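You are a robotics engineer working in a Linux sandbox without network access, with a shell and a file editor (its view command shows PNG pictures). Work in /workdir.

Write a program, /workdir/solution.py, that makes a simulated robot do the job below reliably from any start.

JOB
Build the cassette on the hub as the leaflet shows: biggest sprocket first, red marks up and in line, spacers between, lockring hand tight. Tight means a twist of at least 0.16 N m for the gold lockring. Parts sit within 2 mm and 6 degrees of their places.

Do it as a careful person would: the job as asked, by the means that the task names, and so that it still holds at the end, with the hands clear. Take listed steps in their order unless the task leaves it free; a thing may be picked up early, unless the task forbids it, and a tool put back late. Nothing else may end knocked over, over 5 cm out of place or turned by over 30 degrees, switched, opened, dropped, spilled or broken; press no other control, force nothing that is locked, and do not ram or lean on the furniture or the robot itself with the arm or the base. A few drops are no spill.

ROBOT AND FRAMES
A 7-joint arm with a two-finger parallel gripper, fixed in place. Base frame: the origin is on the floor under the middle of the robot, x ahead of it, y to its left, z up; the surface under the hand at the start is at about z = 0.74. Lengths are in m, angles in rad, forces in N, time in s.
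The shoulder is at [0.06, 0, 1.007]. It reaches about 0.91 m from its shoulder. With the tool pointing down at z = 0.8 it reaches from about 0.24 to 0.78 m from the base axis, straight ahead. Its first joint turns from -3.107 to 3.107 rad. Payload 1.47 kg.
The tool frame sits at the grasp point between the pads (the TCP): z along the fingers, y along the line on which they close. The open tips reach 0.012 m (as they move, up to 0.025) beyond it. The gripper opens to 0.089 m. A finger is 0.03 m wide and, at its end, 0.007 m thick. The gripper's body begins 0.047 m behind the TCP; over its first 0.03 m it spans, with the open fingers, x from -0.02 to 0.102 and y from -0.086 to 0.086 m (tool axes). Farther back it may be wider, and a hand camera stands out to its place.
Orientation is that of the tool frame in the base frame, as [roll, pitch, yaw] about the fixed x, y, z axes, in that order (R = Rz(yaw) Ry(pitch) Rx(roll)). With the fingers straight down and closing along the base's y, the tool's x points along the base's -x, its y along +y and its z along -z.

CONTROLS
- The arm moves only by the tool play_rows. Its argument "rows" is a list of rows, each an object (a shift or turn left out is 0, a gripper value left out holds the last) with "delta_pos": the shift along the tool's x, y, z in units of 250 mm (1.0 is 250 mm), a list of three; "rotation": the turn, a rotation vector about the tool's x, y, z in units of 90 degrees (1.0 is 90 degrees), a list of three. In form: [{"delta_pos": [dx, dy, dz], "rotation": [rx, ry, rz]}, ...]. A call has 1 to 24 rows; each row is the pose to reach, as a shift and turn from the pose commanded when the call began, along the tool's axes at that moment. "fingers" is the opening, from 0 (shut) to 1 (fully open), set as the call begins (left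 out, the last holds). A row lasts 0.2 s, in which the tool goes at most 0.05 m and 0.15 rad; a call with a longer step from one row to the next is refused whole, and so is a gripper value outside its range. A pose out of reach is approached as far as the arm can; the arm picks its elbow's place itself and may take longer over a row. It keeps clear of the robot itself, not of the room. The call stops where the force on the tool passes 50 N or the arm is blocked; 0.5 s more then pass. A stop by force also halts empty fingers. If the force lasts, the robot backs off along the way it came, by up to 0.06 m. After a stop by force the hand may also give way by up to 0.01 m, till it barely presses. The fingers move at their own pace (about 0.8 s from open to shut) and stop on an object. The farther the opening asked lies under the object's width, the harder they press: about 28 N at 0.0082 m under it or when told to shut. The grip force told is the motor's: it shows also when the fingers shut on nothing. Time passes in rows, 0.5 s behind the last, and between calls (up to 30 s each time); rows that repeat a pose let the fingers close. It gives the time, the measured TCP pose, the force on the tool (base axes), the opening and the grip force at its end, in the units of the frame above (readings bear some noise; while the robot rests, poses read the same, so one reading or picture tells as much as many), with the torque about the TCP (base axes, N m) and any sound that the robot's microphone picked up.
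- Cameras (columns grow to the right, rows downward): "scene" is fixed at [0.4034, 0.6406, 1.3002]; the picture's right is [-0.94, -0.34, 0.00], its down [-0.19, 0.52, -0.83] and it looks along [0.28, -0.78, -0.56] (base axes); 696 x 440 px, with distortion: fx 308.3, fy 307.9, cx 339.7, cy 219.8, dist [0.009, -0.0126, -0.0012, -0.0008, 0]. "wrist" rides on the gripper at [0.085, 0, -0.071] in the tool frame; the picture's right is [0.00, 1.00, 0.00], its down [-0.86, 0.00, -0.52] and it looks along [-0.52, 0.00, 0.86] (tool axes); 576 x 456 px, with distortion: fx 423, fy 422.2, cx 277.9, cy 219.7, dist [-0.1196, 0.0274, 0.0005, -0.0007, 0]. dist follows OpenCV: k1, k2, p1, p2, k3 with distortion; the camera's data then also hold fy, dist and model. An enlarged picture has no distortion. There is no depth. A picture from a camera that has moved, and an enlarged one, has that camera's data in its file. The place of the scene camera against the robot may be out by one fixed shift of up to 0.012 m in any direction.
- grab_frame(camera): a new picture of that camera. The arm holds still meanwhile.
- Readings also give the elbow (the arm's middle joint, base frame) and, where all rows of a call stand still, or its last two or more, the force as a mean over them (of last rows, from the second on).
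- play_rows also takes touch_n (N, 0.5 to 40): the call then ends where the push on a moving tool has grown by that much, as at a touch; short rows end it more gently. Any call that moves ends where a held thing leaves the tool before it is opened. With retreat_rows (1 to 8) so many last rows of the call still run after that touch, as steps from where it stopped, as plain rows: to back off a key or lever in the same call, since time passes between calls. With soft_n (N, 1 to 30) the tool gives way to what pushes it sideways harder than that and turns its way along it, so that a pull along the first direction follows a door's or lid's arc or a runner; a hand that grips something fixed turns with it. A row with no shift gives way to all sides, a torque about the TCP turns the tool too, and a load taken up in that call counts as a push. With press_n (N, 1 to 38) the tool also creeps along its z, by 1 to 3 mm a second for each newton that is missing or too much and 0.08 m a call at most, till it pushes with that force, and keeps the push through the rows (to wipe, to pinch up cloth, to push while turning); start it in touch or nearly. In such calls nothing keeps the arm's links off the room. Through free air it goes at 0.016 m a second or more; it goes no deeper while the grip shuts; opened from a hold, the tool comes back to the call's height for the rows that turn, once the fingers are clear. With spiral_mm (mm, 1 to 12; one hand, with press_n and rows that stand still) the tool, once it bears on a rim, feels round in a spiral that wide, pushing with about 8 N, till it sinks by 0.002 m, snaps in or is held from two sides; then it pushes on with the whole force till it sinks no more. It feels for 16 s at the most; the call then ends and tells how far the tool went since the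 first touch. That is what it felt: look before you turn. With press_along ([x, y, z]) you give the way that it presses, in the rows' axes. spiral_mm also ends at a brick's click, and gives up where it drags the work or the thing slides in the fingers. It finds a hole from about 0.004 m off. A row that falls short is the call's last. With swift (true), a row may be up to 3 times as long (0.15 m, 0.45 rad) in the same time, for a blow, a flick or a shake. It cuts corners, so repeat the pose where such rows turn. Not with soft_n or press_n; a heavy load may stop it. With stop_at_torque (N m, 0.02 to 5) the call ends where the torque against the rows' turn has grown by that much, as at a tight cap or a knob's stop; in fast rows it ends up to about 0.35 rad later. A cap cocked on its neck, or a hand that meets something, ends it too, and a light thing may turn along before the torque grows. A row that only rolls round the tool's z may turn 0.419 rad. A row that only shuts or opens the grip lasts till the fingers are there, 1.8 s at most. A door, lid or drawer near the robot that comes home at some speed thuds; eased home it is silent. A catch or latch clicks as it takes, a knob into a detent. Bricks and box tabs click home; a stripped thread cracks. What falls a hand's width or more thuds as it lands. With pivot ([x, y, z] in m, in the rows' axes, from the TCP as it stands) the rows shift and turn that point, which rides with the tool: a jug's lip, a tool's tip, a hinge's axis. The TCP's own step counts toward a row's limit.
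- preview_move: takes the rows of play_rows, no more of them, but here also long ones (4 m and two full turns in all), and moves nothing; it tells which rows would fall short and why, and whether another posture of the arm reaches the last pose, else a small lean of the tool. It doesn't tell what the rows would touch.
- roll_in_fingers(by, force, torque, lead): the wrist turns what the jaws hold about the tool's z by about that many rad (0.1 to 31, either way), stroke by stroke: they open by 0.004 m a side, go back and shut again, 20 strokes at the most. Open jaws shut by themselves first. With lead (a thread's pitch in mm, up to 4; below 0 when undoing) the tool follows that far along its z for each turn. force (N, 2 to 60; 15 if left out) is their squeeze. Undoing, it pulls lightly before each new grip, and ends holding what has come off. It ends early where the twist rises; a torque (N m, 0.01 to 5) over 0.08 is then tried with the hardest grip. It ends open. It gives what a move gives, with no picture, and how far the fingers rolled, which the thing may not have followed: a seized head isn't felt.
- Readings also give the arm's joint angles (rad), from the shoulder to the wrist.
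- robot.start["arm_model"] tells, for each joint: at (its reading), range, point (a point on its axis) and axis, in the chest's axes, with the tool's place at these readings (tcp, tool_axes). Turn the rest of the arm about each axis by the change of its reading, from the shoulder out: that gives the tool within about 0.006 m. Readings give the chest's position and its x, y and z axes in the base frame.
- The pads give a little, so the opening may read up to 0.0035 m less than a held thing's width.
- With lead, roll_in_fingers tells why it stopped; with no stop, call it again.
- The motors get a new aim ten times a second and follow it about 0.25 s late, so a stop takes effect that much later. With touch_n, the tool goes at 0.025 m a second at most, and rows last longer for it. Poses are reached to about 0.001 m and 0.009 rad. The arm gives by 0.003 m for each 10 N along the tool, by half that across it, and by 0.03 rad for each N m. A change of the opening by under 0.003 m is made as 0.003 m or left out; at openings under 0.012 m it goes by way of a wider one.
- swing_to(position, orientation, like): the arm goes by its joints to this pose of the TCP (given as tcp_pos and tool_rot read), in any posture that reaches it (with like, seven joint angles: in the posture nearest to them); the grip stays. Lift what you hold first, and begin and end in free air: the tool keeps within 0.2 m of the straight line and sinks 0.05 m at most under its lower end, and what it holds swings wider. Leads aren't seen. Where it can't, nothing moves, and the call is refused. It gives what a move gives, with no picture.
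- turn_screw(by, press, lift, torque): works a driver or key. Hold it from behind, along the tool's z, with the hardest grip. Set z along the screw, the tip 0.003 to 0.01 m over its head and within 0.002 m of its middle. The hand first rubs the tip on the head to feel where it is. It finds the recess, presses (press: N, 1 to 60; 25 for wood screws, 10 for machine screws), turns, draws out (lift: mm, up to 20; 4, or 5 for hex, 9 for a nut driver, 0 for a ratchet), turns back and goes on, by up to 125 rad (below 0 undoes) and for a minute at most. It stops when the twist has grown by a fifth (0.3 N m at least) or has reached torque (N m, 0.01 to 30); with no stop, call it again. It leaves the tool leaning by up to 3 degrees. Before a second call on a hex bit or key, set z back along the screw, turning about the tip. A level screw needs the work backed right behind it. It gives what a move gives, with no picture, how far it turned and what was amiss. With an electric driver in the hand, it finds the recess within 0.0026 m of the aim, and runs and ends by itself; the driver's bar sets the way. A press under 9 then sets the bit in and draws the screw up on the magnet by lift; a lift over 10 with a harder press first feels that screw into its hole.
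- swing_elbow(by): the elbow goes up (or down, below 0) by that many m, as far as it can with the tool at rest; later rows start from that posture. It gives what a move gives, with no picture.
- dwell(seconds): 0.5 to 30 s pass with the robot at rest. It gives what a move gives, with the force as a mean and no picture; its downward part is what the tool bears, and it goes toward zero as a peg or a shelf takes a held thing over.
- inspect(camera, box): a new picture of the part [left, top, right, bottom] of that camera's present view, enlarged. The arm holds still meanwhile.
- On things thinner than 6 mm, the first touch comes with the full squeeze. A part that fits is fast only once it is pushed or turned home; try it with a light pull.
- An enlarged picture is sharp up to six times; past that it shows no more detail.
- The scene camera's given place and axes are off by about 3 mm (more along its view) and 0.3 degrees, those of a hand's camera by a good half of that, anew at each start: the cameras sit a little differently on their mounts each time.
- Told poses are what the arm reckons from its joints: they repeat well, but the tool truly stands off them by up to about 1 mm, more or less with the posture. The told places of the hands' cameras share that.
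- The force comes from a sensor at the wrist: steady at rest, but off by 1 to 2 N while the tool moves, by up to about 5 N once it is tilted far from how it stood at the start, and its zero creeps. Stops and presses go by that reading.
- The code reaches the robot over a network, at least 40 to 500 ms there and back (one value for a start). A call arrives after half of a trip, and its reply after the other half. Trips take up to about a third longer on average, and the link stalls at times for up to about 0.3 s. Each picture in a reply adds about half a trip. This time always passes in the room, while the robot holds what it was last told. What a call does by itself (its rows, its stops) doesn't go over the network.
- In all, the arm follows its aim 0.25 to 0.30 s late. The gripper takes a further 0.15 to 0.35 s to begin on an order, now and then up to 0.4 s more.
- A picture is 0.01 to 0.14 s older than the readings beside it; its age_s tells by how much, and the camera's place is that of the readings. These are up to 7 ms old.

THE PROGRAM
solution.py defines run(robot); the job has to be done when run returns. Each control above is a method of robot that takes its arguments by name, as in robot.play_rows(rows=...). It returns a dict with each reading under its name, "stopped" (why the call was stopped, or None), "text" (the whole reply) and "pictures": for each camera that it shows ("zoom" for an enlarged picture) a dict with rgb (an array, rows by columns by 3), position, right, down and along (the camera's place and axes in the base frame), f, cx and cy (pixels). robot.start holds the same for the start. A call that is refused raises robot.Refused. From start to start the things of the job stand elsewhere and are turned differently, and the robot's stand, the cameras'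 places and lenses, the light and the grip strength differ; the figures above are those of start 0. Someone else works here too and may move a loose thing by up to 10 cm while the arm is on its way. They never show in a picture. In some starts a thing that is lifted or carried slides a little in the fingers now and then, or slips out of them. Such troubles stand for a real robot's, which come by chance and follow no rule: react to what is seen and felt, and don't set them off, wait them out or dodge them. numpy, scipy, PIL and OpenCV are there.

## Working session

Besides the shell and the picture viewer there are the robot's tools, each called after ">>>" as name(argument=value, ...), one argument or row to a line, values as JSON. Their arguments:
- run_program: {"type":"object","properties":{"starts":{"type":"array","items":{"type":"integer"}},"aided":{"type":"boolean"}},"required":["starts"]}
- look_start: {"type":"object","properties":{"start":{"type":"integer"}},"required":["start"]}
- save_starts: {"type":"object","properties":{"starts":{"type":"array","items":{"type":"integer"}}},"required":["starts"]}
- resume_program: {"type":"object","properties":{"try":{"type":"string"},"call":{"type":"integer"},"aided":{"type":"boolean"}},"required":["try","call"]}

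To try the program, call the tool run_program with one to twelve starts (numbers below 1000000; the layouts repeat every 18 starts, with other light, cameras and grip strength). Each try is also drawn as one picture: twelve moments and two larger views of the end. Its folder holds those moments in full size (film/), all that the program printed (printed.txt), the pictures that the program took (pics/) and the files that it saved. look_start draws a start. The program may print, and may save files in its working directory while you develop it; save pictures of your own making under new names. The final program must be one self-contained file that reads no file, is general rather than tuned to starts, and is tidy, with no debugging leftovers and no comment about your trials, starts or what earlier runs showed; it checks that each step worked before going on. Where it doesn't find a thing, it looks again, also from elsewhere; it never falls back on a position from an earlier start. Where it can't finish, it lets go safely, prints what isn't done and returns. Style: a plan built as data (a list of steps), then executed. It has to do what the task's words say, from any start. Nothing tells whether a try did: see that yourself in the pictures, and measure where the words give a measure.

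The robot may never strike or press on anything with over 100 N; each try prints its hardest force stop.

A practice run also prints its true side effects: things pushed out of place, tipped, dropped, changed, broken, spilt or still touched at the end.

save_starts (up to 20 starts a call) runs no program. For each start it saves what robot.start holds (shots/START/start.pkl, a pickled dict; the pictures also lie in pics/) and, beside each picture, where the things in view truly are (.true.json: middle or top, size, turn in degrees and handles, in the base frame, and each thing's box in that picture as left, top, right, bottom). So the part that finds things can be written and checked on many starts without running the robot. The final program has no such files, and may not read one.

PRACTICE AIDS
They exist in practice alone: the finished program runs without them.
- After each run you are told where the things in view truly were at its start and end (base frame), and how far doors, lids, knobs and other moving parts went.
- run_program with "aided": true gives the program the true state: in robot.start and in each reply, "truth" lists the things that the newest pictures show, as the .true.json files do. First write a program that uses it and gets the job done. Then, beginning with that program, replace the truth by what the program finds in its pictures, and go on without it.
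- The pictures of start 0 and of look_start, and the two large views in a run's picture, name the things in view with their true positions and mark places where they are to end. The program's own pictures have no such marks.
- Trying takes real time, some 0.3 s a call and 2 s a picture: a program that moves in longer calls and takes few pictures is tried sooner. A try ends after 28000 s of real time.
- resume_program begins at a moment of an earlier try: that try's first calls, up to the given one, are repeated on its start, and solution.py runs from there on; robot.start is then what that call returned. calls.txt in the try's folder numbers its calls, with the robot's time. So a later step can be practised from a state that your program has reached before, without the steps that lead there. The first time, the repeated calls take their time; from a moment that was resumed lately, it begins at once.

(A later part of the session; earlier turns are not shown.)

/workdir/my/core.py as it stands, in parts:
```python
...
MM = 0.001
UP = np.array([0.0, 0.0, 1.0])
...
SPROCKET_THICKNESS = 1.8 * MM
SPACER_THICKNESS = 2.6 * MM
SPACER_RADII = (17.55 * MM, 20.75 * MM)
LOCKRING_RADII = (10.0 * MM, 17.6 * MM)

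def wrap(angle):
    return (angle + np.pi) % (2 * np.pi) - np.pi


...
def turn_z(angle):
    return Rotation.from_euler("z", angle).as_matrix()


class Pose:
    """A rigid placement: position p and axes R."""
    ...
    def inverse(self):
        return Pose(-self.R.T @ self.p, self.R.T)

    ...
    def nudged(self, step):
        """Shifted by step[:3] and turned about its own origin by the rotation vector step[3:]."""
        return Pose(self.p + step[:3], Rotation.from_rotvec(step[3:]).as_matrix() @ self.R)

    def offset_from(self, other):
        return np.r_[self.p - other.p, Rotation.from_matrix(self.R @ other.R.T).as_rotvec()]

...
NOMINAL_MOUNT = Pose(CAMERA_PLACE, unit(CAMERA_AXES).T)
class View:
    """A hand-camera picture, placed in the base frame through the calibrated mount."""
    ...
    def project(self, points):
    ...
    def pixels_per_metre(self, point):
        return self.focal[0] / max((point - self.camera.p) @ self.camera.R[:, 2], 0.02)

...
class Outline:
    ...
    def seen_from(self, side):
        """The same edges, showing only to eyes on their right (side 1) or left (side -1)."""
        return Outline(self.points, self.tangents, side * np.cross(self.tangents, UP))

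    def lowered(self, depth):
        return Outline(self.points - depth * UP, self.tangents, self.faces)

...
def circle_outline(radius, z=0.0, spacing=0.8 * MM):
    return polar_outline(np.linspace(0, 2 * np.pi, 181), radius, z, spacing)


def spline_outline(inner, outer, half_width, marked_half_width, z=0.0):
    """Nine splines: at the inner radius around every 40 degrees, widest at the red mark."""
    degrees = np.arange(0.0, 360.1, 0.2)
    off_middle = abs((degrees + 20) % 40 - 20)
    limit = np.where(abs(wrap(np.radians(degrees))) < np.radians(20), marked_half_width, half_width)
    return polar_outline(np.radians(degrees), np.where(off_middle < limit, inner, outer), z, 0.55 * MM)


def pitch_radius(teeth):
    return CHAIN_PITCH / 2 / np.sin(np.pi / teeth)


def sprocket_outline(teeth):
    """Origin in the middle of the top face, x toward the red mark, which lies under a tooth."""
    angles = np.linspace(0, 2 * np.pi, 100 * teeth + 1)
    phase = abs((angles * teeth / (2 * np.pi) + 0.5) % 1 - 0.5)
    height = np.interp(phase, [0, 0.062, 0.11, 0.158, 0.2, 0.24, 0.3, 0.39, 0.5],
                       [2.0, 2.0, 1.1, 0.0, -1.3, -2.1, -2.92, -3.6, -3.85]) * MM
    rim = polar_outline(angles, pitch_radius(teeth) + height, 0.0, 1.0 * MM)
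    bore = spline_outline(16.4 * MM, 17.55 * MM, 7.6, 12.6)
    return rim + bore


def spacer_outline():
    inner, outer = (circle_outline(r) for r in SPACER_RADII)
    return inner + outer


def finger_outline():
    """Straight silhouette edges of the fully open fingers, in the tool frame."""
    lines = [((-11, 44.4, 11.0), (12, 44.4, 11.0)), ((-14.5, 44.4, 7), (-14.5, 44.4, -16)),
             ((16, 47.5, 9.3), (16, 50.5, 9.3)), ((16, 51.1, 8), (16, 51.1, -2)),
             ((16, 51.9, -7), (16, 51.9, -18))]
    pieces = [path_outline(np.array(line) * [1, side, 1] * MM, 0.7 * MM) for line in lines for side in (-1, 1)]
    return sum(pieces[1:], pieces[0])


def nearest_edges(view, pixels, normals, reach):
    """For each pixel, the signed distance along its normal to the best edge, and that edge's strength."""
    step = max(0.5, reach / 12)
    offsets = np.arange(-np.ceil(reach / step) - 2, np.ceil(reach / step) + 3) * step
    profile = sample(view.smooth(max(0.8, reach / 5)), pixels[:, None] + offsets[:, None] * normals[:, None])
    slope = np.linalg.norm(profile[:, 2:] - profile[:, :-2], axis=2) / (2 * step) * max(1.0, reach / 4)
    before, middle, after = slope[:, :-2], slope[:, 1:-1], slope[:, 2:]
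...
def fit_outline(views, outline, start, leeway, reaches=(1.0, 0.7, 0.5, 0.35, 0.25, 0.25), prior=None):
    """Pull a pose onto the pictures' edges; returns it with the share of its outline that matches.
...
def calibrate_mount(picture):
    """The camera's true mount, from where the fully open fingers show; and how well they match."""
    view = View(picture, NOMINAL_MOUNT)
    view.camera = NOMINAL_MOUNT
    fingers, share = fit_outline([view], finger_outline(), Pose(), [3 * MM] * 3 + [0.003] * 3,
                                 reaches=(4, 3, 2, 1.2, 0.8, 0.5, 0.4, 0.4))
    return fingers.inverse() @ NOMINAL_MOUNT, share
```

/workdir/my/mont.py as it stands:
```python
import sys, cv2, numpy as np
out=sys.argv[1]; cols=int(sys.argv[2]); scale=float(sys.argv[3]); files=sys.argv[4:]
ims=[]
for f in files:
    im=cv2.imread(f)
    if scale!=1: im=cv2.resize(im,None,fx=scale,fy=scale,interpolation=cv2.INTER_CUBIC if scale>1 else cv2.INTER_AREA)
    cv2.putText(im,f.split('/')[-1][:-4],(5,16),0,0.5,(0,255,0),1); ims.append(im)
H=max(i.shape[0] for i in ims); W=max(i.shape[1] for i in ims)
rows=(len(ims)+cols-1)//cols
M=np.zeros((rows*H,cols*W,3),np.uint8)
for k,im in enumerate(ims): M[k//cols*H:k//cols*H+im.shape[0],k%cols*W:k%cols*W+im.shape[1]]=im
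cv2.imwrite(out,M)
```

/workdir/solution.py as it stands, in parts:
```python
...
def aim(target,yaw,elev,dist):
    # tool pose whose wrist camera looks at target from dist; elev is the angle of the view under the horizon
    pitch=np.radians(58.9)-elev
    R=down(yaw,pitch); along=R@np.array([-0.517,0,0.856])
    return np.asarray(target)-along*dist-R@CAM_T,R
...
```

```bash
cd /workdir/my; python3 - <<'EOF'
s=open('core.py').read()
s=s.replace("""[2.0, 2.0, 1.1, 0.0, -1.3, -2.1, -2.92, -3.6, -3.85]""","""[2.0, 1.97, 1.18, 0.09, -1.09, -2.01, -2.92, -3.62, -3.86]""")
s=s.replace("spline_outline(16.4 * MM, 17.55 * MM, 7.6, 12.6)","spline_outline(16.26 * MM, 17.45 * MM, 8.1, 13.3)")
s=s.replace("SPACER_THICKNESS = 2.6 * MM","SPACER_THICKNESS = 2.55 * MM")
s=s.replace("SPACER_RADII = (17.55 * MM, 20.75 * MM)","SPACER_RADII = (17.5 * MM, 20.9 * MM)")
s=s.replace("LOCKRING_RADII = (10.0 * MM, 17.6 * MM)","LOCKRING_RADII = (11.7 * MM, 20.0 * MM)")
s=s.replace('''def spacer_outline():
    inner, outer = (circle_outline(r) for r in SPACER_RADII)
    return inner + outer
''','''def spacer_outline():
    inner, outer = (circle_outline(r) for r in SPACER_RADII)
    return (inner + outer + inner.lowered(SPACER_THICKNESS).seen_from(-1)
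            + outer.lowered(SPACER_THICKNESS).seen_from(1))


def lockring_outline():
    inner, outer = LOCKRING_RADII
    chamfer = 0.65 * MM
    return (circle_outline(inner, -chamfer) + circle_outline(inner + chamfer)
            + circle_outline(outer, -chamfer) + circle_outline(outer - chamfer))


def hub_outline():
    """Origin in the middle of the freehub's top rim, x toward the red stripe."""
    axle = (circle_outline(5 * MM, 12 * MM) + circle_outline(7.5 * MM, 8 * MM)
            + circle_outline(8.5 * MM, 7 * MM))
    return (axle + circle_outline(15.07 * MM) + spline_outline(15.52 * MM, 16.32 * MM, 12.5, 17.4)
            + spline_outline(16.02 * MM, 17.25 * MM, 9.8, 14.8, -0.9 * MM))
''')
open('core.py','w').write(s)
EOF
cat > arm0.py <<'EOF'

import pickle
np.set_printoptions(suppress=True,precision=2,linewidth=170)
def down(heading):
    return turn_z(heading) @ np.diag([-1.0, 1.0, -1.0])
def tip_reach(w):
    return np.sqrt((54.7*MM)**2-(w/2-9.4*MM)**2)-30.5*MM
class Arm:
    def __init__(s, robot):
        s.robot=robot; s.note(robot.start); s.aim=s.tool; s.mount=NOMINAL_MOUNT
    def note(s,l):
        s.last=l; s.tool=Pose(l['tcp_pos'],Rotation.from_euler('xyz',l['tool_rot']).as_matrix())
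        s.force=np.array(l['force']); s.torque=np.array(l['torque']); s.width=l['gripper_width']
        known=('clock','tcp_pos','tool_rot','force:','torque','gripper_width','grasp_force','joint angles','elbow','joints allow','chest')
        ex=[x for x in l['text'].split('\n') if not x.startswith(known)]
        if ex and l is not s.robot.start: print('   note:',ex)
    def play(s,poses,**kw):
        rows=[]
        for P in poses:
            d=s.aim.inverse()@P
            rows.append(dict(delta_pos=(d.p/0.25).tolist(),rotation=(Rotation.from_matrix(d.R).as_rotvec()/(np.pi/2)).tolist()))
        s.note(s.robot.play_rows(rows=rows,**kw))
        e=s.tool.offset_from(poses[-1])
        if s.last['stopped'] or 'press_n' in kw: 
            s.aim=Pose([*poses[-1].p[:2],s.tool.p[2]],poses[-1].R)
            if np.linalg.norm(e[:2])>1.5*MM or np.linalg.norm(e[3:])>0.02 or 'spiral_mm' in kw: s.aim=s.tool
        elif np.linalg.norm(e[:3])>2.5*MM: print('   short',e*1000); s.aim=s.tool
        else: s.aim=poses[-1]
    def line(s,a,b,step=0.045,astep=0.14):
        e=b.offset_from(a); n=max(1,int(np.ceil(max(np.linalg.norm(e[:3])/step,np.linalg.norm(e[3:])/astep))))
        return [a.nudged(e*i/n) for i in range(1,n+1)]
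    def go(s,*targets,step=0.045,hold=0,**kw):
        poses=[]; a=s.aim
        for t in targets: poses+=s.line(a,t,step); a=t
        poses+=[a]*hold
        for i in range(0,len(poses),24):
            s.play(poses[i:i+24],**kw)
            if s.last['stopped']: break
    def up(s,dz): return Pose(s.aim.p+dz*UP,s.aim.R)
    def swing(s,p,h):
        az=np.arctan2(p[1],p[0]-0.06); q7=(az-h)%(2*np.pi)-np.pi
        s.note(s.robot.swing_to(position=list(map(float,p)),orientation=Rotation.from_matrix(down(h)).as_euler('xyz').tolist(),like=[float(az),0.1,0,1.8,0,1.2,float(q7)]))
        s.aim=Pose(p,down(h))
    def grip(s,w):
        s.play([s.aim],fingers=float(np.clip((w+0.001)/0.09,0,1)))
    def show(s,tag=''):
        l=s.last
        print(tag,'t',l['clock'],'p',s.tool.p*1000,'err',s.tool.offset_from(s.aim)*1000,'F',l['force'],'T',l['torque'],'w',l['gripper_width'],'g',l['grasp_force'],l['stopped'])
    def look(s,name=None):
        pic=s.robot.grab_frame(camera='wrist')['pictures']['wrist']
        if name: pickle.dump(dict(pic),open(name+'.pkl','wb'))
        s.view=View(pic,s.mount); return s.view
    def zoom(s,X,r,name=None):
        v=s.view; u,w=v.project(np.array(X)); k=np.clip(228/(r*v.pixels_per_metre(X)),1,5); a,b=288/k,228/k
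        u=np.clip(u,a,576-a); w=np.clip(w,b,456-b)
        pic=s.robot.inspect(camera='wrist',box=[int(round(x)) for x in (u-a,w-b,u+a,w+b)])['pictures']['zoom']
        if name: pickle.dump(dict(pic),open(name+'.pkl','wb'))
        return View(pic,s.mount)
def fmt(P): return f'{P.p*1000} yaw {np.degrees(P.yaw):.2f} tilt {np.degrees(P.R[:2,2])}'
EOF
cat > e5.py <<'EOF'
def run(robot):
    a=Arm(robot)
    a.mount,sh=calibrate_mount(robot.start['pictures']['wrist']); print('mount',a.mount.offset_from(NOMINAL_MOUNT)*1000,sh)
    h=-np.pi/2
    a.swing([0.45,-0.2,1.0],h); a.show('swing')
    hub=Pose([0.554,-0.338,0.856],turn_z(np.pi)); HO=hub_outline()
    for d in ([0,-0.06,0.04],[0,0,0.04]):
        a.go(Pose(hub.p+d,down(h)),hold=3); a.show('hub look')
        v=a.look(); P,sh=fit_outline([v],HO,hub,[.003]*3+[.002,.002,.05],reaches=(2,1.5,1,.7,.5,.35,.25)); print(' hub',fmt(P),sh)
        hub,sh=fit_outline([a.zoom(P.p,0.024)],HO,P,[.003]*3+[.002,.002,.05],reaches=(.5,.35,.25,.2)); print(' hubz',fmt(hub),sh)
    for N,c,yaw in ((21,[0.3252,0.0235,0.7762],162.4),):
        O=sprocket_outline(N); P=Pose(c,turn_z(np.radians(yaw))); w=2*pitch_radius(N)+2*MM
        k=round((wrap(h+np.pi/2-hub.yaw))/(np.pi/N))
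        rel=k*np.pi/N-np.pi/2
        a.go(a.up(0.03),Pose([*P.p[:2],0.93],down(P.yaw+rel)),Pose(P.p+0.045*UP,down(P.yaw+rel)),hold=3); a.show('pre')
        v=a.look('pre'); P,sh=fit_outline([v],O,P,[.003]*3+[.002,.002,.05],reaches=(2,1.5,1,.7,.5,.35,.25)); print(' part',fmt(P),sh)
        G=Pose(P.p+(tip_reach(w)-1.8*MM-3*MM)*UP,down(P.yaw+rel))
        a.go(Pose(G.p+0.01*UP,G.R),hold=2); a.show('above')
        v=a.look('above'); P,sh=fit_outline([v],O,P,[.003]*3+[.002,.002,.05]); print(' part',fmt(P),sh)
        G=Pose(P.p+(tip_reach(w)-1.8*MM-3*MM)*UP,down(P.yaw+rel))
        a.go(G,step=0.002,touch_n=3); a.show('down')
        v=a.look('down'); P,sh=fit_outline([v],O,P,[.003]*3+[.002,.002,.05]); print(' part',fmt(P),sh)
        a.grip(w-0.012); a.show('grip')
        v=a.look('grip'); P,sh=fit_outline([v],O,P,[.003]*3+[.02,.02,.05]); print(' part',fmt(P),sh)
        H=v.tool.inverse()@P; print(' in hand',H.p*1000)
        a.go(a.up(0.01),step=0.004); a.show('lift')
        a.go(a.up(0.93-a.aim.p[2]),hold=2); a.show('lift')
        v=a.look('lift'); P,sh=fit_outline([v],O,v.tool@H,[.003]*3+[.02,.02,.05],reaches=(2,1.5,1,.7,.5,.35,.25)); H=v.tool.inverse()@P; print(' part',fmt(P),sh,H.p*1000)
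        def over(dz): return Pose(hub.p+dz*UP,turn_z(hub.yaw))@H.inverse()
        T=over(0.03)
        a.go(Pose([*T.p[:2],0.93],T.R),T,hold=3); a.show('over')
        v=a.look('over'); P,sh=fit_outline([v],O,v.tool@H,[.003]*3+[.02,.02,.05]); H=v.tool.inverse()@P; print(' part',fmt(P),sh,H.p*1000)
        a.go(over(0.005),step=0.01,hold=3); a.show('hover')
        v=a.look('hover'); P,sh=fit_outline([v],O,v.tool@H,[.003]*3+[.02,.02,.05]); H=v.tool.inverse()@P; print(' part',fmt(P),sh,H.p*1000)
        z=a.zoom(hub.p,0.024,'hoverz'); Q,sh=fit_outline([z],HO,hub,[.003]*3+[.002,.002,.05],reaches=(.7,.5,.35,.25,.2)); print(' hubz',fmt(Q),sh)
        for dz in (-0.005,-0.02,-0.042):
            a.go(over(dz),step=0.0015,touch_n=4); a.show('insert')
            v=a.look(f'ins{int(-dz*1000)}'); P,sh=fit_outline([v],O,v.tool@H,[.003]*3+[.02,.02,.05]); print(' part',fmt(P),sh,(v.tool.inverse()@P).p*1000)
            if a.last['stopped']: break
        a.grip(0.09); a.show('open')
        a.go(a.up(0.05),step=0.01,hold=2)
        v=a.look('after'); P,sh=fit_outline([v],O,P,[.003]*3+[.02,.02,.05],reaches=(2,1.5,1,.7,.5,.35,.25)); print(' part',fmt(P),sh)
EOF
cat core.py arm0.py e5.py > ../solution.py
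```

```text
(no output)
```

>>> run_program(
  starts=[0],
)

```text
start 0: the program ran to its end; ended at 51 s after 32 calls; force stops 0; side effects: none; picture: runs/008_start0/film.png
truly, at the start (base frame, m): twenty-one tooth sprocket middle [0.326, 0.022, 0.777], turned -108.0 degrees; blue spacer middle [0.298, -0.326, 0.771], turned -85.0 degrees; nineteen tooth sprocket middle [0.32, -0.092, 0.777], turned -105.0 degrees; blue spacer middle [0.304, -0.389, 0.771], turned -85.0 degrees; seventeen tooth sprocket middle [0.316, -0.194, 0.777], turned -69.0 degrees; blue spacer middle [0.31, -0.453, 0.771], turned -85.0 degrees; sixteen tooth sprocket middle [0.438, 0.022, 0.777], turned -120.0 degrees; blue spacer middle [0.362, -0.32, 0.771], turned -85.0 degrees; fifteen tooth sprocket middle [0.426, -0.078, 0.777], turned -84.0 degrees; blue spacer middle [0.368, -0.383, 0.771], turned -85.0 degrees; fourteen tooth sprocket middle [0.418, -0.18, 0.777], turned -75.0 degrees; blue spacer middle [0.374, -0.447, 0.771], turned -85.0 degrees; thirteen tooth sprocket middle [0.532, 0.012, 0.777], turned -113.0 degrees; blue spacer middle [0.426, -0.314, 0.771], turned -85.0 degrees; twelve tooth sprocket middle [0.522, -0.084, 0.777], turned -122.0 degrees; blue spacer middle [0.432, -0.377, 0.771], turned -85.0 degrees
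truly, at the end (base frame, m): twenty-one tooth sprocket middle [0.552, -0.34, 0.825], turned -90.0 degrees; blue spacer middle [0.298, -0.326, 0.771], turned -85.0 degrees; nineteen tooth sprocket middle [0.32, -0.092, 0.777], turned -105.0 degrees; blue spacer middle [0.304, -0.389, 0.771], turned -85.0 degrees; seventeen tooth sprocket middle [0.316, -0.194, 0.777], turned -69.0 degrees; blue spacer middle [0.31, -0.453, 0.771], turned -85.0 degrees; sixteen tooth sprocket middle [0.438, 0.022, 0.777], turned -120.0 degrees; blue spacer middle [0.362, -0.32, 0.771], turned -85.0 degrees; fifteen tooth sprocket middle [0.426, -0.078, 0.777], turned -84.0 degrees; blue spacer middle [0.368, -0.383, 0.771], turned -85.0 degrees; fourteen tooth sprocket middle [0.418, -0.18, 0.777], turned -75.0 degrees; blue spacer middle [0.374, -0.447, 0.771], turned -85.0 degrees; thirteen tooth sprocket middle [0.532, 0.012, 0.777], turned -113.0 degrees; blue spacer middle [0.426, -0.314, 0.771], turned -85.0 degrees; twelve tooth sprocket middle [0.522, -0.084, 0.777], turned -122.0 degrees; blue spacer middle [0.432, -0.377, 0.771], turned -85.0 degrees
39 tilt [-0.03 -0.1 ] 0.9457224011421204
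 in hand [-0.11 -0.16  8.02]
lift t 25.4 p [325.2  23.5 794.3] err [ 0.43  0.37  0.49 -0.48 -1.52  0.02] F [0.1, 0.1, -0.7] T [-0.03, 0.01, -0.01] w 0.0868 g 28.3 None
   note: ['mean force: [-0.33, 0.02, -0.17]']
lift t 27.4 p [324.6  22.9 930.3] err [-0.17 -0.23  0.3   1.43 -2.12  0.02] F [0.0, 0.2, -0.8] T [-0.03, 0.0, -0.01] w 0.0868 g 27.3 None
 part [324.47  22.98 922.36] yaw 162.36 tilt [-0.06 -0.12] 0.9008039832115173 [-0.1  -0.16  8.04]
   note: ['mean force: [0.23, -0.08, -0.86]']
over t 31.7 p [ 554.2 -337.4  894.4] err [-0.15 -0.02 -0.32  4.33 -0.59 -1.58] F [0.1, 0.2, -0.6] T [-0.03, 0.01, -0.01] w 0.0868 g 28.2 None
 part [ 554.11 -337.67  886.58] yaw -179.96 tilt [ 0.06 -0.13] 0.8505018353462219 [-0.13 -0.17  8.06]
   note: ['mean force: [0.09, 0.13, -0.6]']
hover t 34.3 p [ 554.2 -337.9  869.5] err [-0.15 -0.54 -0.24  3.48  0.1  -1.7 ] F [0.2, 0.2, -0.5] T [-0.04, 0.04, 0.0] w 0.0868 g 27.8 None
 part [ 554.11 -337.95  861.47] yaw -179.93 tilt [ 0.06 -0.14] 0.8829261660575867 [-0.14 -0.16  8.04]
 hubz [ 553.99 -337.18  856.51] yaw -179.89 tilt [ 0.17 -0.03] 0.4559262990951538
insert t 37.7 p [ 553.9 -337.6  859.6] err [-0.44 -0.25 -0.12  3.37  0.31 -1.89] F [0.1, -0.1, -0.6] T [0.01, 0.01, 0.0] w 0.0868 g 27.8 None
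 part [ 553.73 -337.63  851.18] yaw -179.94 tilt [ 0.1  -0.14] 0.7279540300369263 [-0.12 -0.17  8.02]
insert t 41.3 p [ 554.  -337.5  844.8] err [-0.34 -0.15  0.08  3.37  0.31 -1.89] F [-0.1, 0.2, -0.8] T [-0.03, -0.01, -0.01] w 0.0868 g 27.9 None
 part [ 553.99 -337.64  836.44] yaw -179.94 tilt [ 0.13 -0.15] 0.6205525994300842 [-0.15 -0.16  8.04]
   note: ["stopped in row 12: the force on the tool changed by as much as was asked; the commanded pose now lies on the row's line, as far along as the tool got"]
insert t 45.2 p [ 554.1 -337.4  831. ] err [-0.24 -0.05  0.    3.37  0.31 -1.89] F [0.1, 0.0, 0.4] T [-0.02, 0.04, 0.0] w 0.0868 g 27.9 stopped in row 12: the force on the tool changed by as much as was asked; the commanded pose now lies on the row's line, as far along as the tool got
 part [ 553.89 -337.56  823.09] yaw -179.95 tilt [0.16 0.07] 0.6040008068084717 [-0.14 -0.16  8.03]
   note: ['mean force: [0.1, 0.13, 0.12]']
open t 47.4 p [ 554.1 -337.4  831. ] err [-0.24 -0.05  0.    3.37  0.31 -1.89] F [0.0, 0.2, 0.1] T [-0.04, 0.01, -0.01] w 0.0888 g 0.0 None
   note: ['mean force: [-0.1, 0.09, 0.04]']
 part [ 553.79 -337.5   822.91] yaw -179.96 tilt [ 0.29 -0.04] 0.6497147083282471
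```

```bash
cd /workdir; head -30 runs/008_start0/printed.txt; ls runs/008_start0/pics; python3 my/mont.py my/m.png 3 1 $(ls runs/008_start0/pics/*.png | tail -11 | head -9)
```

```text
mount [ 0.53  0.47 -1.02 -0.16  0.24 -0.21] 0.9300000071525574
swing t 5.5 p [ 450.3 -199.6  999.7] err [ 0.3   0.4  -0.3   3.    0.59  1.2 ] F [0.1, 0.1, 0.1] T [-0.02, 0.01, 0.0] w 0.0888 g 0.0 None
   note: ['mean force: [0.31, -0.24, -0.13]']
hub look t 8.2 p [ 554.1 -397.9  895.4] err [ 0.1   0.1  -0.6   3.    0.59  0.2 ] F [0.0, -0.2, 0.0] T [0.02, 0.0, -0.01] w 0.0888 g 0.1 None
 hub [ 554.38 -337.45  856.83] yaw -179.92 tilt [ 0.02 -0.01] 0.7201652526855469
 hubz [ 554.54 -337.59  856.5 ] yaw -179.91 tilt [ 0.06 -0.05] 0.9062016010284424
   note: ['mean force: [-0.07, 0.35, 0.04]']
hub look t 11.2 p [ 554.4 -337.2  896.6] err [-0.14  0.39  0.1   3.    0.59  0.2 ] F [0.0, 0.2, 0.3] T [-0.03, 0.01, 0.0] w 0.0888 g 0.1 None
 hub [ 554.14 -337.44  856.59] yaw -179.88 tilt [ 0.07 -0.04] 0.6447324752807617
 hubz [ 554.18 -337.5   856.68] yaw -179.89 tilt [ 0.12 -0.03] 0.8070452213287354
   note: ['mean force: [0.52, -0.03, -0.32]']
pre t 16.6 p [324.4  23.5 821.5] err [-0.8   0.    0.3  -0.48 -1.52  0.38] F [0.2, 0.1, 0.1] T [-0.02, 0.03, 0.0] w 0.0888 g 0.1 None
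 part [325.09  23.29 776.11] yaw 162.41 tilt [ 0.02 -0.02] 0.9675324559211731
   note: ['mean force: [0.3, 0.02, -0.13]']
above t 18.7 p [324.5  23.1 793.8] err [-0.59 -0.19  0.31 -0.48 -1.52  0.22] F [0.0, 0.1, 0.2] T [-0.02, 0.01, 0.0] w 0.0888 g 0.1 None
 part [324.77  23.13 776.43] yaw 162.42 tilt [ 0.05 -0.04] 0.9821428656578064
down t 21.1 p [324.8  23.3 783.9] err [ 0.03  0.17  0.09 -0.48 -1.52  0.02] F [0.0, 0.2, 0.1] T [-0.03, 0.0, 0.0] w 0.0888 g 0.1 None
 part [324.74  23.28 776.3 ] yaw 162.40 tilt [ 0.07 -0.07] 0.9757047295570374
   note: ['mean force: [-0.06, 0.11, 0.74]']
grip t 23.4 p [324.9  23.3 784.4] err [ 0.13  0.17  0.59 -0.48 -1.52  0.02] F [-0.2, 0.1, 1.1] T [-0.03, 0.04, 0.0] w 0.0868 g 28.2 None
 part [324.87  23.27 776.38] yaw 162.39 tilt [-0.03 -0.1 ] 0.9457224011421204
 in hand [-0.11 -0.16  8.02]
lift t 25.4 p [325.2  23.5 794.3] err [ 0.43  0.37  0.49 -0.48 -1.52  0.02] F [0.1, 0.1, -0.7] T [-0.03, 0.01, -0.01] w 0.0868 g 28.3 None
   note: ['mean force: [-0.33, 0.02, -0.17]']
lift t 27.4 p [324.6  22.9 930.3] err [-0.17 -0.23  0.3   1.43 -2.12  0.02] F [0.0, 0.2, -0.8] T [-0.03, 0.0, -0.01] w 0.0868 g 27.3 None
 part [324.47  22.98 922.36] yaw 162.36 tilt [-0.06 -0.12] 0.9008039832115173 [-0.1  -0.16  8.04]
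   note: ['mean force: [0.23, -0.08, -0.86]']
over t 31.7 p [ 554.2 -337.4  894.4] err [-0.15 -0.02 -0.32  4.33 -0.59 -1.58] F [0.1, 0.2, -0.6] T [-0.03, 0.01, -0.01] w 0.0868 g 28.2 None
 part [ 554.11 -337.67  886.58] yaw -179.96 tilt [ 0.06 -0.13] 0.8505018353462219 [-0.13 -0.17  8.06]
   note: ['mean force: [0.09, 0.13, -0.6]']
000_scene.json
000_scene.png
000_wrist.json
000_wrist.png
004_wrist.json
004_wrist.png
005_zoom.json
005_zoom.png
008_wrist.json
008_wrist.png
009_zoom.json
009_zoom.png
012_wrist.json
012_wrist.png
014_wrist.json
014_wrist.png
016_wrist.json
016_wrist.png
019_wrist.json
019_wrist.png
022_wrist.json
022_wrist.png
025_wrist.json
025_wrist.png
027_wrist.json
027_wrist.png
028_zoom.json
028_zoom.png
031_wrist.json
031_wrist.png
033_wrist.json
033_wrist.png
036_wrist.json
036_wrist.png
039_wrist.json
039_wrist.png
```

View /workdir/my/m.png

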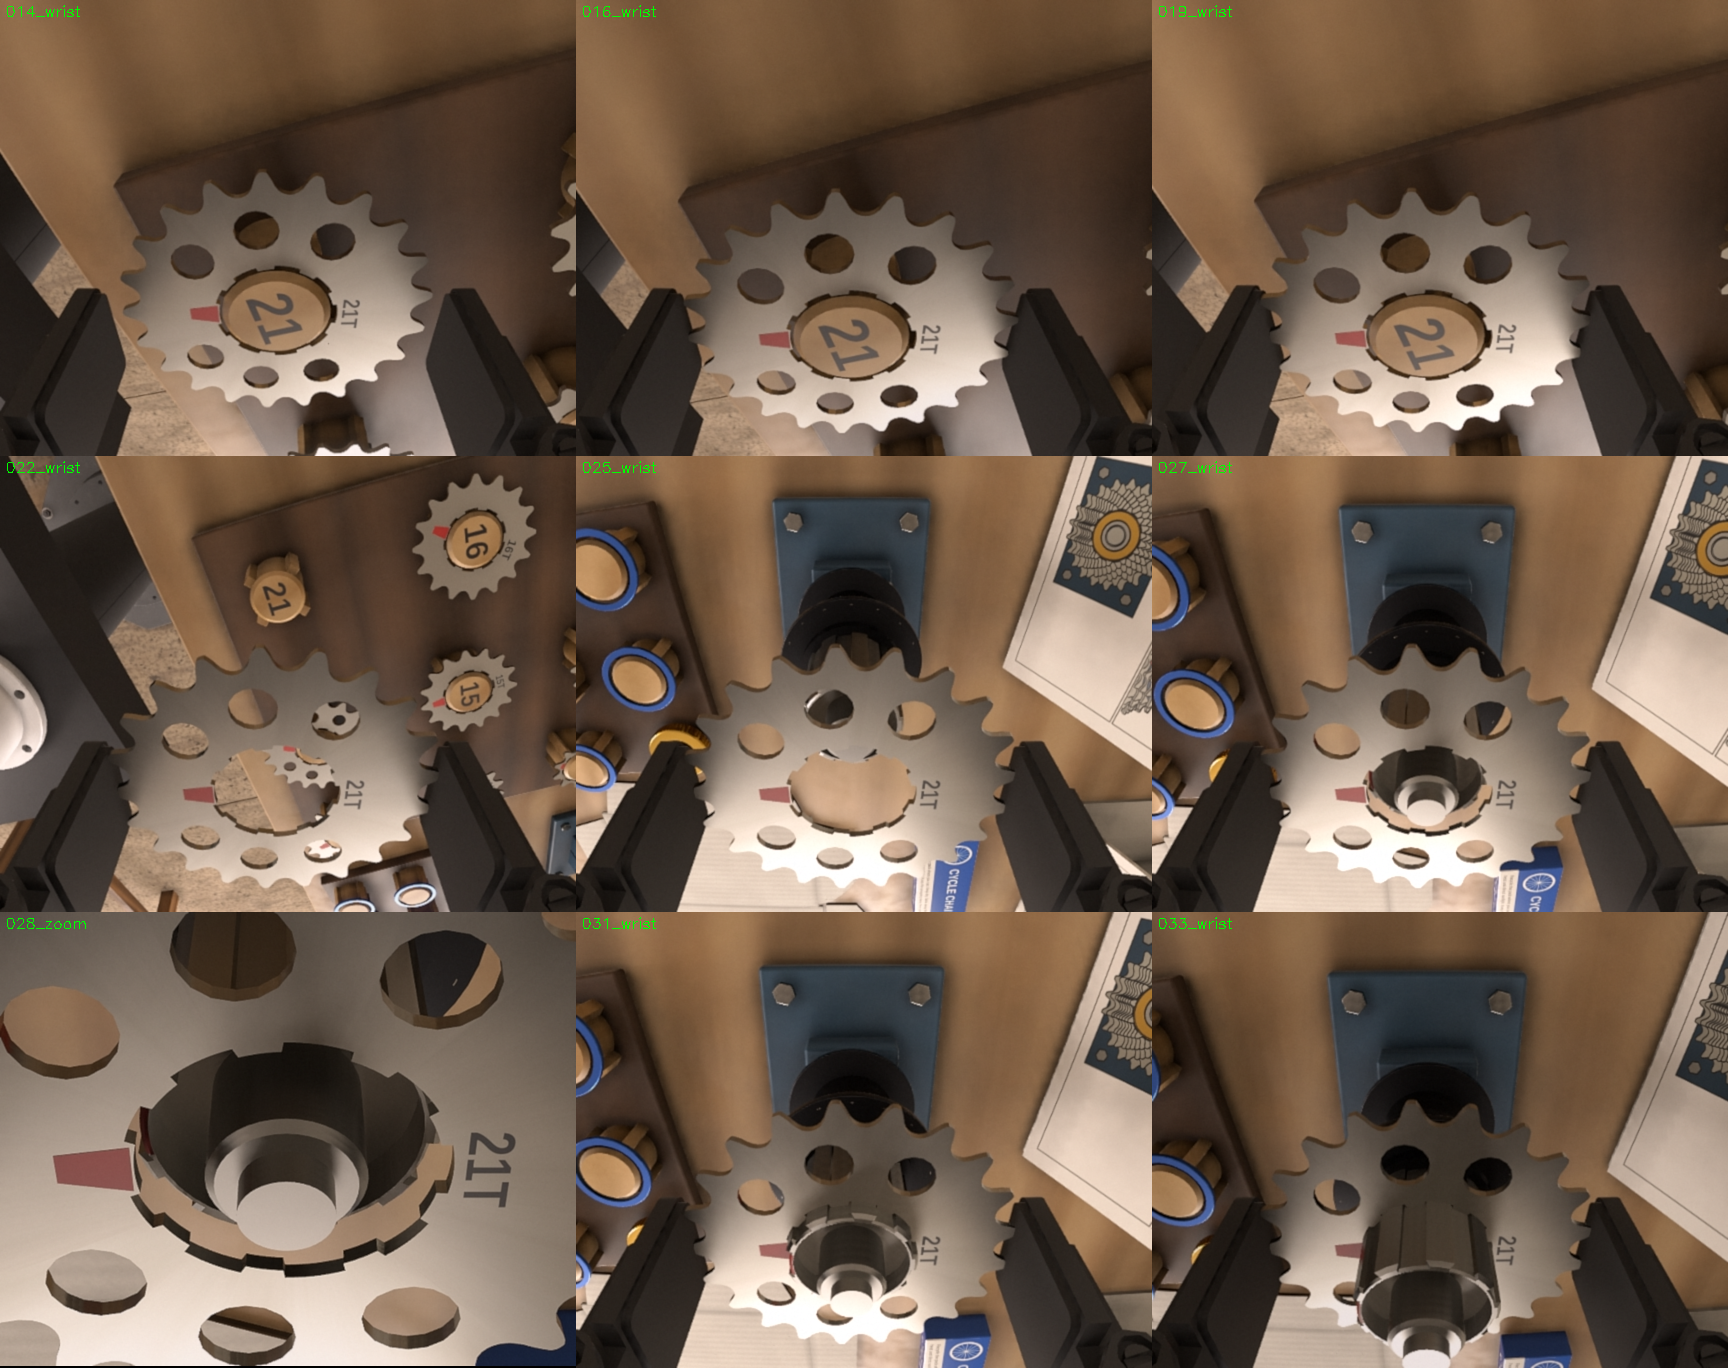

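```bash
cd /workdir/my; cat > e6.py <<'EOF'
SPR={21:(0.326,0.022,-108),19:(0.32,-0.092,-105),17:(0.316,-0.194,-69),16:(0.438,0.022,-120),15:(0.426,-0.078,-84),14:(0.418,-0.18,-75),13:(0.532,0.012,-113),12:(0.522,-0.084,-122),11:(0.5128,-0.1767,-106.7)}
SPA=[(0.298,-0.326),(0.304,-0.389),(0.31,-0.453),(0.362,-0.32),(0.368,-0.383),(0.374,-0.447),(0.426,-0.314),(0.432,-0.377)]
WIDE=(3,2,1.5,1,.7,.5,.35,.25)
def move_part(a,hub,N,P,depth,seat):
    O=sprocket_outline(N) if N else spacer_outline(); th=1.8*MM if N else 2.55*MM
    w=2*pitch_radius(N)+2*MM if N else 41*MM
    yl=.05 if N else 1e-4
    rel=np.pi/2
    print('=====',N)
    a.play([a.aim],fingers=float(min(1,(w+0.012)/0.09)))
    a.go(Pose([*a.aim.p[:2],0.92],a.aim.R),Pose([*P.p[:2],0.92],down(P.yaw+rel)),Pose(P.p+0.04*UP,down(P.yaw+rel)),hold=3)
    v=a.look(); P,sh=fit_outline([v],O,P,[.003]*3+[.002,.002,yl],reaches=WIDE); print(' part',fmt(P),sh)
    G=Pose(P.p+(tip_reach(w)-th-depth)*UP,down(P.yaw+rel))
    a.go(Pose(G.p+0.008*UP,G.R),step=0.015)
    a.go(G,step=0.002,touch_n=3); a.show('down')
    a.grip(w-0.012); a.show('grip')
    v=a.look(); P,sh=fit_outline([v],O,P,[.003]*3+[.02,.02,yl]); H=v.tool.inverse()@P; print(' part',fmt(P),sh,H.p*1000)
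    a.go(a.up(0.01),step=0.004)
    def over(dz): return Pose(hub.p+dz*UP,turn_z(hub.yaw))@H.inverse()
    T=over(0.03)
    a.go(a.up(0.92-a.aim.p[2]),Pose([*T.p[:2],0.92],T.R),T,hold=3); a.show('over')
    v=a.look(); P,sh=fit_outline([v],O,v.tool@H,[.003]*3+[.02,.02,yl]); H=v.tool.inverse()@P; print(' part',fmt(P),sh,H.p*1000)
    z=a.zoom(P.p,w/2); P2,sh=fit_outline([z],O,P,[.003]*3+[.02,.02,yl]); H2=z.tool.inverse()@P2; print(' partz',fmt(P2),sh,H2.p*1000)
    a.go(over(0.005),step=0.01,hold=3); a.show('hover')
    a.go(over(seat+th-0.003),step=0.0015,touch_n=4); a.show('insert')
    v=a.look(); P,sh=fit_outline([v],O,v.tool@H,[.003]*3+[.02,.02,yl]); print(' part',fmt(P),sh,(v.tool.inverse()@P).p*1000,'rel hub',(P.p-hub.p)*1000,'seat',(seat+th)*1000)
    a.grip(w+0.006); a.show('open')
    a.go(Pose([*a.aim.p[:2],hub.p[2]+0.04],a.aim.R),step=0.015,hold=2)
    v=a.look(); P,sh=fit_outline([v],O,Pose(hub.p+(seat+th)*UP,turn_z(hub.yaw)),[.003]*3+[.02,.02,yl]); print(' seated',fmt(P),sh,(P.p-hub.p)*1000)
    return seat+th
def run(robot):
    a=Arm(robot)
    a.mount,sh=calibrate_mount(robot.start['pictures']['wrist']); print('mount',a.mount.offset_from(NOMINAL_MOUNT)*1000,sh)
    h=-np.pi/2
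    a.swing([0.45,-0.2,1.0],h); a.show('swing')
    hub=Pose([0.554,-0.338,0.856],turn_z(np.pi)); HO=hub_outline()
    for d in ([0,0,0.04],):
        a.go(Pose(hub.p+d,down(h)),hold=3); a.show('hub look')
        v=a.look(); P,sh=fit_outline([v],HO,hub,[.003]*3+[.002,.002,.05],reaches=(2,1.5,1,.7,.5,.35,.25)); print(' hub',fmt(P),sh)
        hub,sh=fit_outline([a.zoom(P.p,0.024)],HO,P,[.003]*3+[.002,.002,.05],reaches=(.5,.35,.25,.2)); print(' hubz',fmt(hub),sh)
    seat=-35.4*MM
    for i,(N,(x,y,yaw)) in enumerate(SPR.items()):
        seat=move_part(a,hub,N,Pose([x-0.0005,y+0.0015,0.7762],turn_z(np.radians(yaw-90))),2*MM,seat)
        if i<8: seat=move_part(a,hub,0,Pose([SPA[i][0],SPA[i][1]+0.002,0.7709],turn_z(np.pi)),1.5*MM,seat)
EOF
cat core.py arm0.py e6.py > ../solution.py
```

```text
(no output)
```

>>> run_program(
  starts=[0],
)

```text
start 0: the program ran to its end; ended at 470 s after 294 calls; force stops 0; side effects: none; picture: runs/009_start0/film.png
truly, at the start (base frame, m): twenty-one tooth sprocket middle [0.326, 0.022, 0.777], turned -108.0 degrees; blue spacer middle [0.298, -0.326, 0.771], turned -85.0 degrees; nineteen tooth sprocket middle [0.32, -0.092, 0.777], turned -105.0 degrees; blue spacer middle [0.304, -0.389, 0.771], turned -85.0 degrees; seventeen tooth sprocket middle [0.316, -0.194, 0.777], turned -69.0 degrees; blue spacer middle [0.31, -0.453, 0.771], turned -85.0 degrees; sixteen tooth sprocket middle [0.438, 0.022, 0.777], turned -120.0 degrees; blue spacer middle [0.362, -0.32, 0.771], turned -85.0 degrees; fifteen tooth sprocket middle [0.426, -0.078, 0.777], turned -84.0 degrees; blue spacer middle [0.368, -0.383, 0.771], turned -85.0 degrees; fourteen tooth sprocket middle [0.418, -0.18, 0.777],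 turned -75.0 degrees; blue spacer middle [0.374, -0.447, 0.771], turned -85.0 degrees; thirteen tooth sprocket middle [0.532, 0.012, 0.777], turned -113.0 degrees; blue spacer middle [0.426, -0.314, 0.771], turned -85.0 degrees; twelve tooth sprocket middle [0.522, -0.084, 0.777], turned -122.0 degrees; blue spacer middle [0.432, -0.377, 0.771], turned -85.0 degrees
truly, at the end (base frame, m): twenty-one tooth sprocket middle [0.552, -0.34, 0.825], turned -90.0 degrees; nineteen tooth sprocket middle [0.552, -0.34, 0.829], turned -91.0 degrees; seventeen tooth sprocket middle [0.552, -0.34, 0.833], turned -91.0 degrees; sixteen tooth sprocket middle [0.552, -0.34, 0.837], turned -89.0 degrees; fifteen tooth sprocket middle [0.552, -0.34, 0.842], turned -90.0 degrees; fourteen tooth sprocket middle [0.552, -0.34, 0.846], turned -89.0 degrees; thirteen tooth sprocket middle [0.552, -0.34, 0.85], turned -90.0 degrees; blue spacer middle [0.552, -0.341, 0.852], turned -84.0 degrees; twelve tooth sprocket middle [0.552, -0.34, 0.854], turned -90.0 degrees; blue spacer middle [0.552, -0.341, 0.856], turned -84.0 degrees; eleven tooth sprocket middle [0.552, -0.341, 0.858], turned -90.0 degrees; gold lockring middle [0.438, -0.441, 0.756], turned -85.0 degrees; spacer board middle [0.368, -0.383, 0.757], turned -85.0 degrees; white parts box lid flap middle [0.432, -0.507, 0.741], turned to 0.0 degrees (shut 90.0, open 0.0); leaflet middle [0.77, -0.189, 0.873], turned -98.0 degrees; white parts box right lid wing middle [0.536, -0.589, 0.741], turned to 0.0 degrees (shut 90.0, open 0.0)
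truly, parts that move: white parts box lid flap turns from 90 (shut) to 0 (open) degrees: 0 at the start, 0 to 0 on the way, 0 at the end; white parts box right lid wing turns from 90 (shut) to 0 (open) degrees: 0 at the start, 0 to 0 on the way, 0 at the end
 hub [-0.53 -0.32  1.27] seat -0.5999999999999994
   note: ['mean force: [0.28, 0.22, -0.07]']
open t 442.4 p [ 554.3 -338.2  876.7] err [-0.18 -0.64  0.   -0.21 -3.3  -4.1 ] F [0.2, 0.2, -0.2] T [-0.04, 0.04, 0.0] w 0.0468 g 0.1 None
   note: ['mean force: [0.27, 0.06, -0.29]']
 seated [ 553.78 -338.6   854.02] yaw -179.83 tilt [ 0.71 -0.33] 0.5790014863014221 [-0.38 -1.15 -2.41]
===== 11
   note: ['mean force: [0.31, 0.01, -0.33]']
   note: ['mean force: [0.36, -0.05, -0.55]']
 part [ 512.58 -174.85  775.65] yaw 163.32 tilt [ 0.01 -0.  ] 0.934883713722229
down t 452.9 p [ 512.7 -175.6  793.7] err [ 0.12 -0.75 -0.49  1.03  3.44  1.35] F [0.4, 0.1, -0.5] T [-0.03, 0.06, 0.0] w 0.058 g 0.2 None
   note: ['mean force: [0.35, 0.13, -0.06]']
grip t 454.6 p [ 512.7 -175.6  794. ] err [ 0.12 -0.75 -0.19  1.03  3.44  1.35] F [0.3, 0.1, 0.0] T [-0.03, 0.05, 0.0] w 0.0468 g 27.0 None
 part [ 512.81 -175.01  775.34] yaw 163.20 tilt [0.22 0.03] 0.8860465288162231 [ 0.55 -0.11 18.55]
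   note: ['mean force: [0.26, 0.08, -0.48]']
over t 459.7 p [ 554.3 -338.4  905.1] err [ 0.01 -0.38  0.12 -5.66 -0.1  -3.03] F [0.1, 0.2, -0.4] T [-0.03, 0.02, 0.0] w 0.0468 g 26.8 None
 part [ 554.15 -337.84  886.37] yaw -179.99 tilt [-0.04  0.18] 0.8803200125694275 [ 0.62 -0.09 18.46]
 partz [ 554.21 -337.86  886.46] yaw -179.94 tilt [-0.1   0.12] 0.9473236799240112 [ 0.59 -0.02 18.37]
   note: ['mean force: [0.3, 0.18, -0.38]']
hover t 462.9 p [ 554.1 -338.3  879.9] err [-0.18 -0.26  0.   -3.09 -0.76 -2.9 ] F [0.2, 0.2, -0.2] T [-0.03, 0.03, 0.01] w 0.0468 g 27.0 None
   note: ["stopped in row 5: the force on the tool changed by as much as was asked; the commanded pose now lies on the row's line, as far along as the tool got"]
insert t 465.1 p [ 554.2 -338.6  876.1] err [-0.08 -0.56  0.   -3.09 -0.76 -2.9 ] F [0.6, 0.0, 0.5] T [-0.02, 0.1, 0.0] w 0.0468 g 27.3 stopped in row 5: the force on the tool changed by as much as was asked; the commanded pose now lies on the row's line, as far along as the tool got
 part [ 554.13 -338.18  857.16] yaw -179.94 tilt [-0.12  0.44] 0.8038293123245239 [ 0.27 -0.11 18.86] rel hub [-0.03 -0.72  0.72] seat 1.2000000000000008
   note: ['mean force: [0.32, 0.21, -0.17]']
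open t 467.1 p [ 554.2 -338.5  876. ] err [-0.08 -0.46 -0.1  -3.09 -0.76 -2.9 ] F [0.4, 0.1, -0.3] T [-0.03, 0.06, 0.0] w 0.0536 g 0.0 None
   note: ['mean force: [0.18, 0.15, -0.33]']
 seated [ 554.11 -337.74  856.41] yaw -179.89 tilt [ 0.21 -0.07] 0.8048772811889648 [-0.05 -0.28 -0.03]
```

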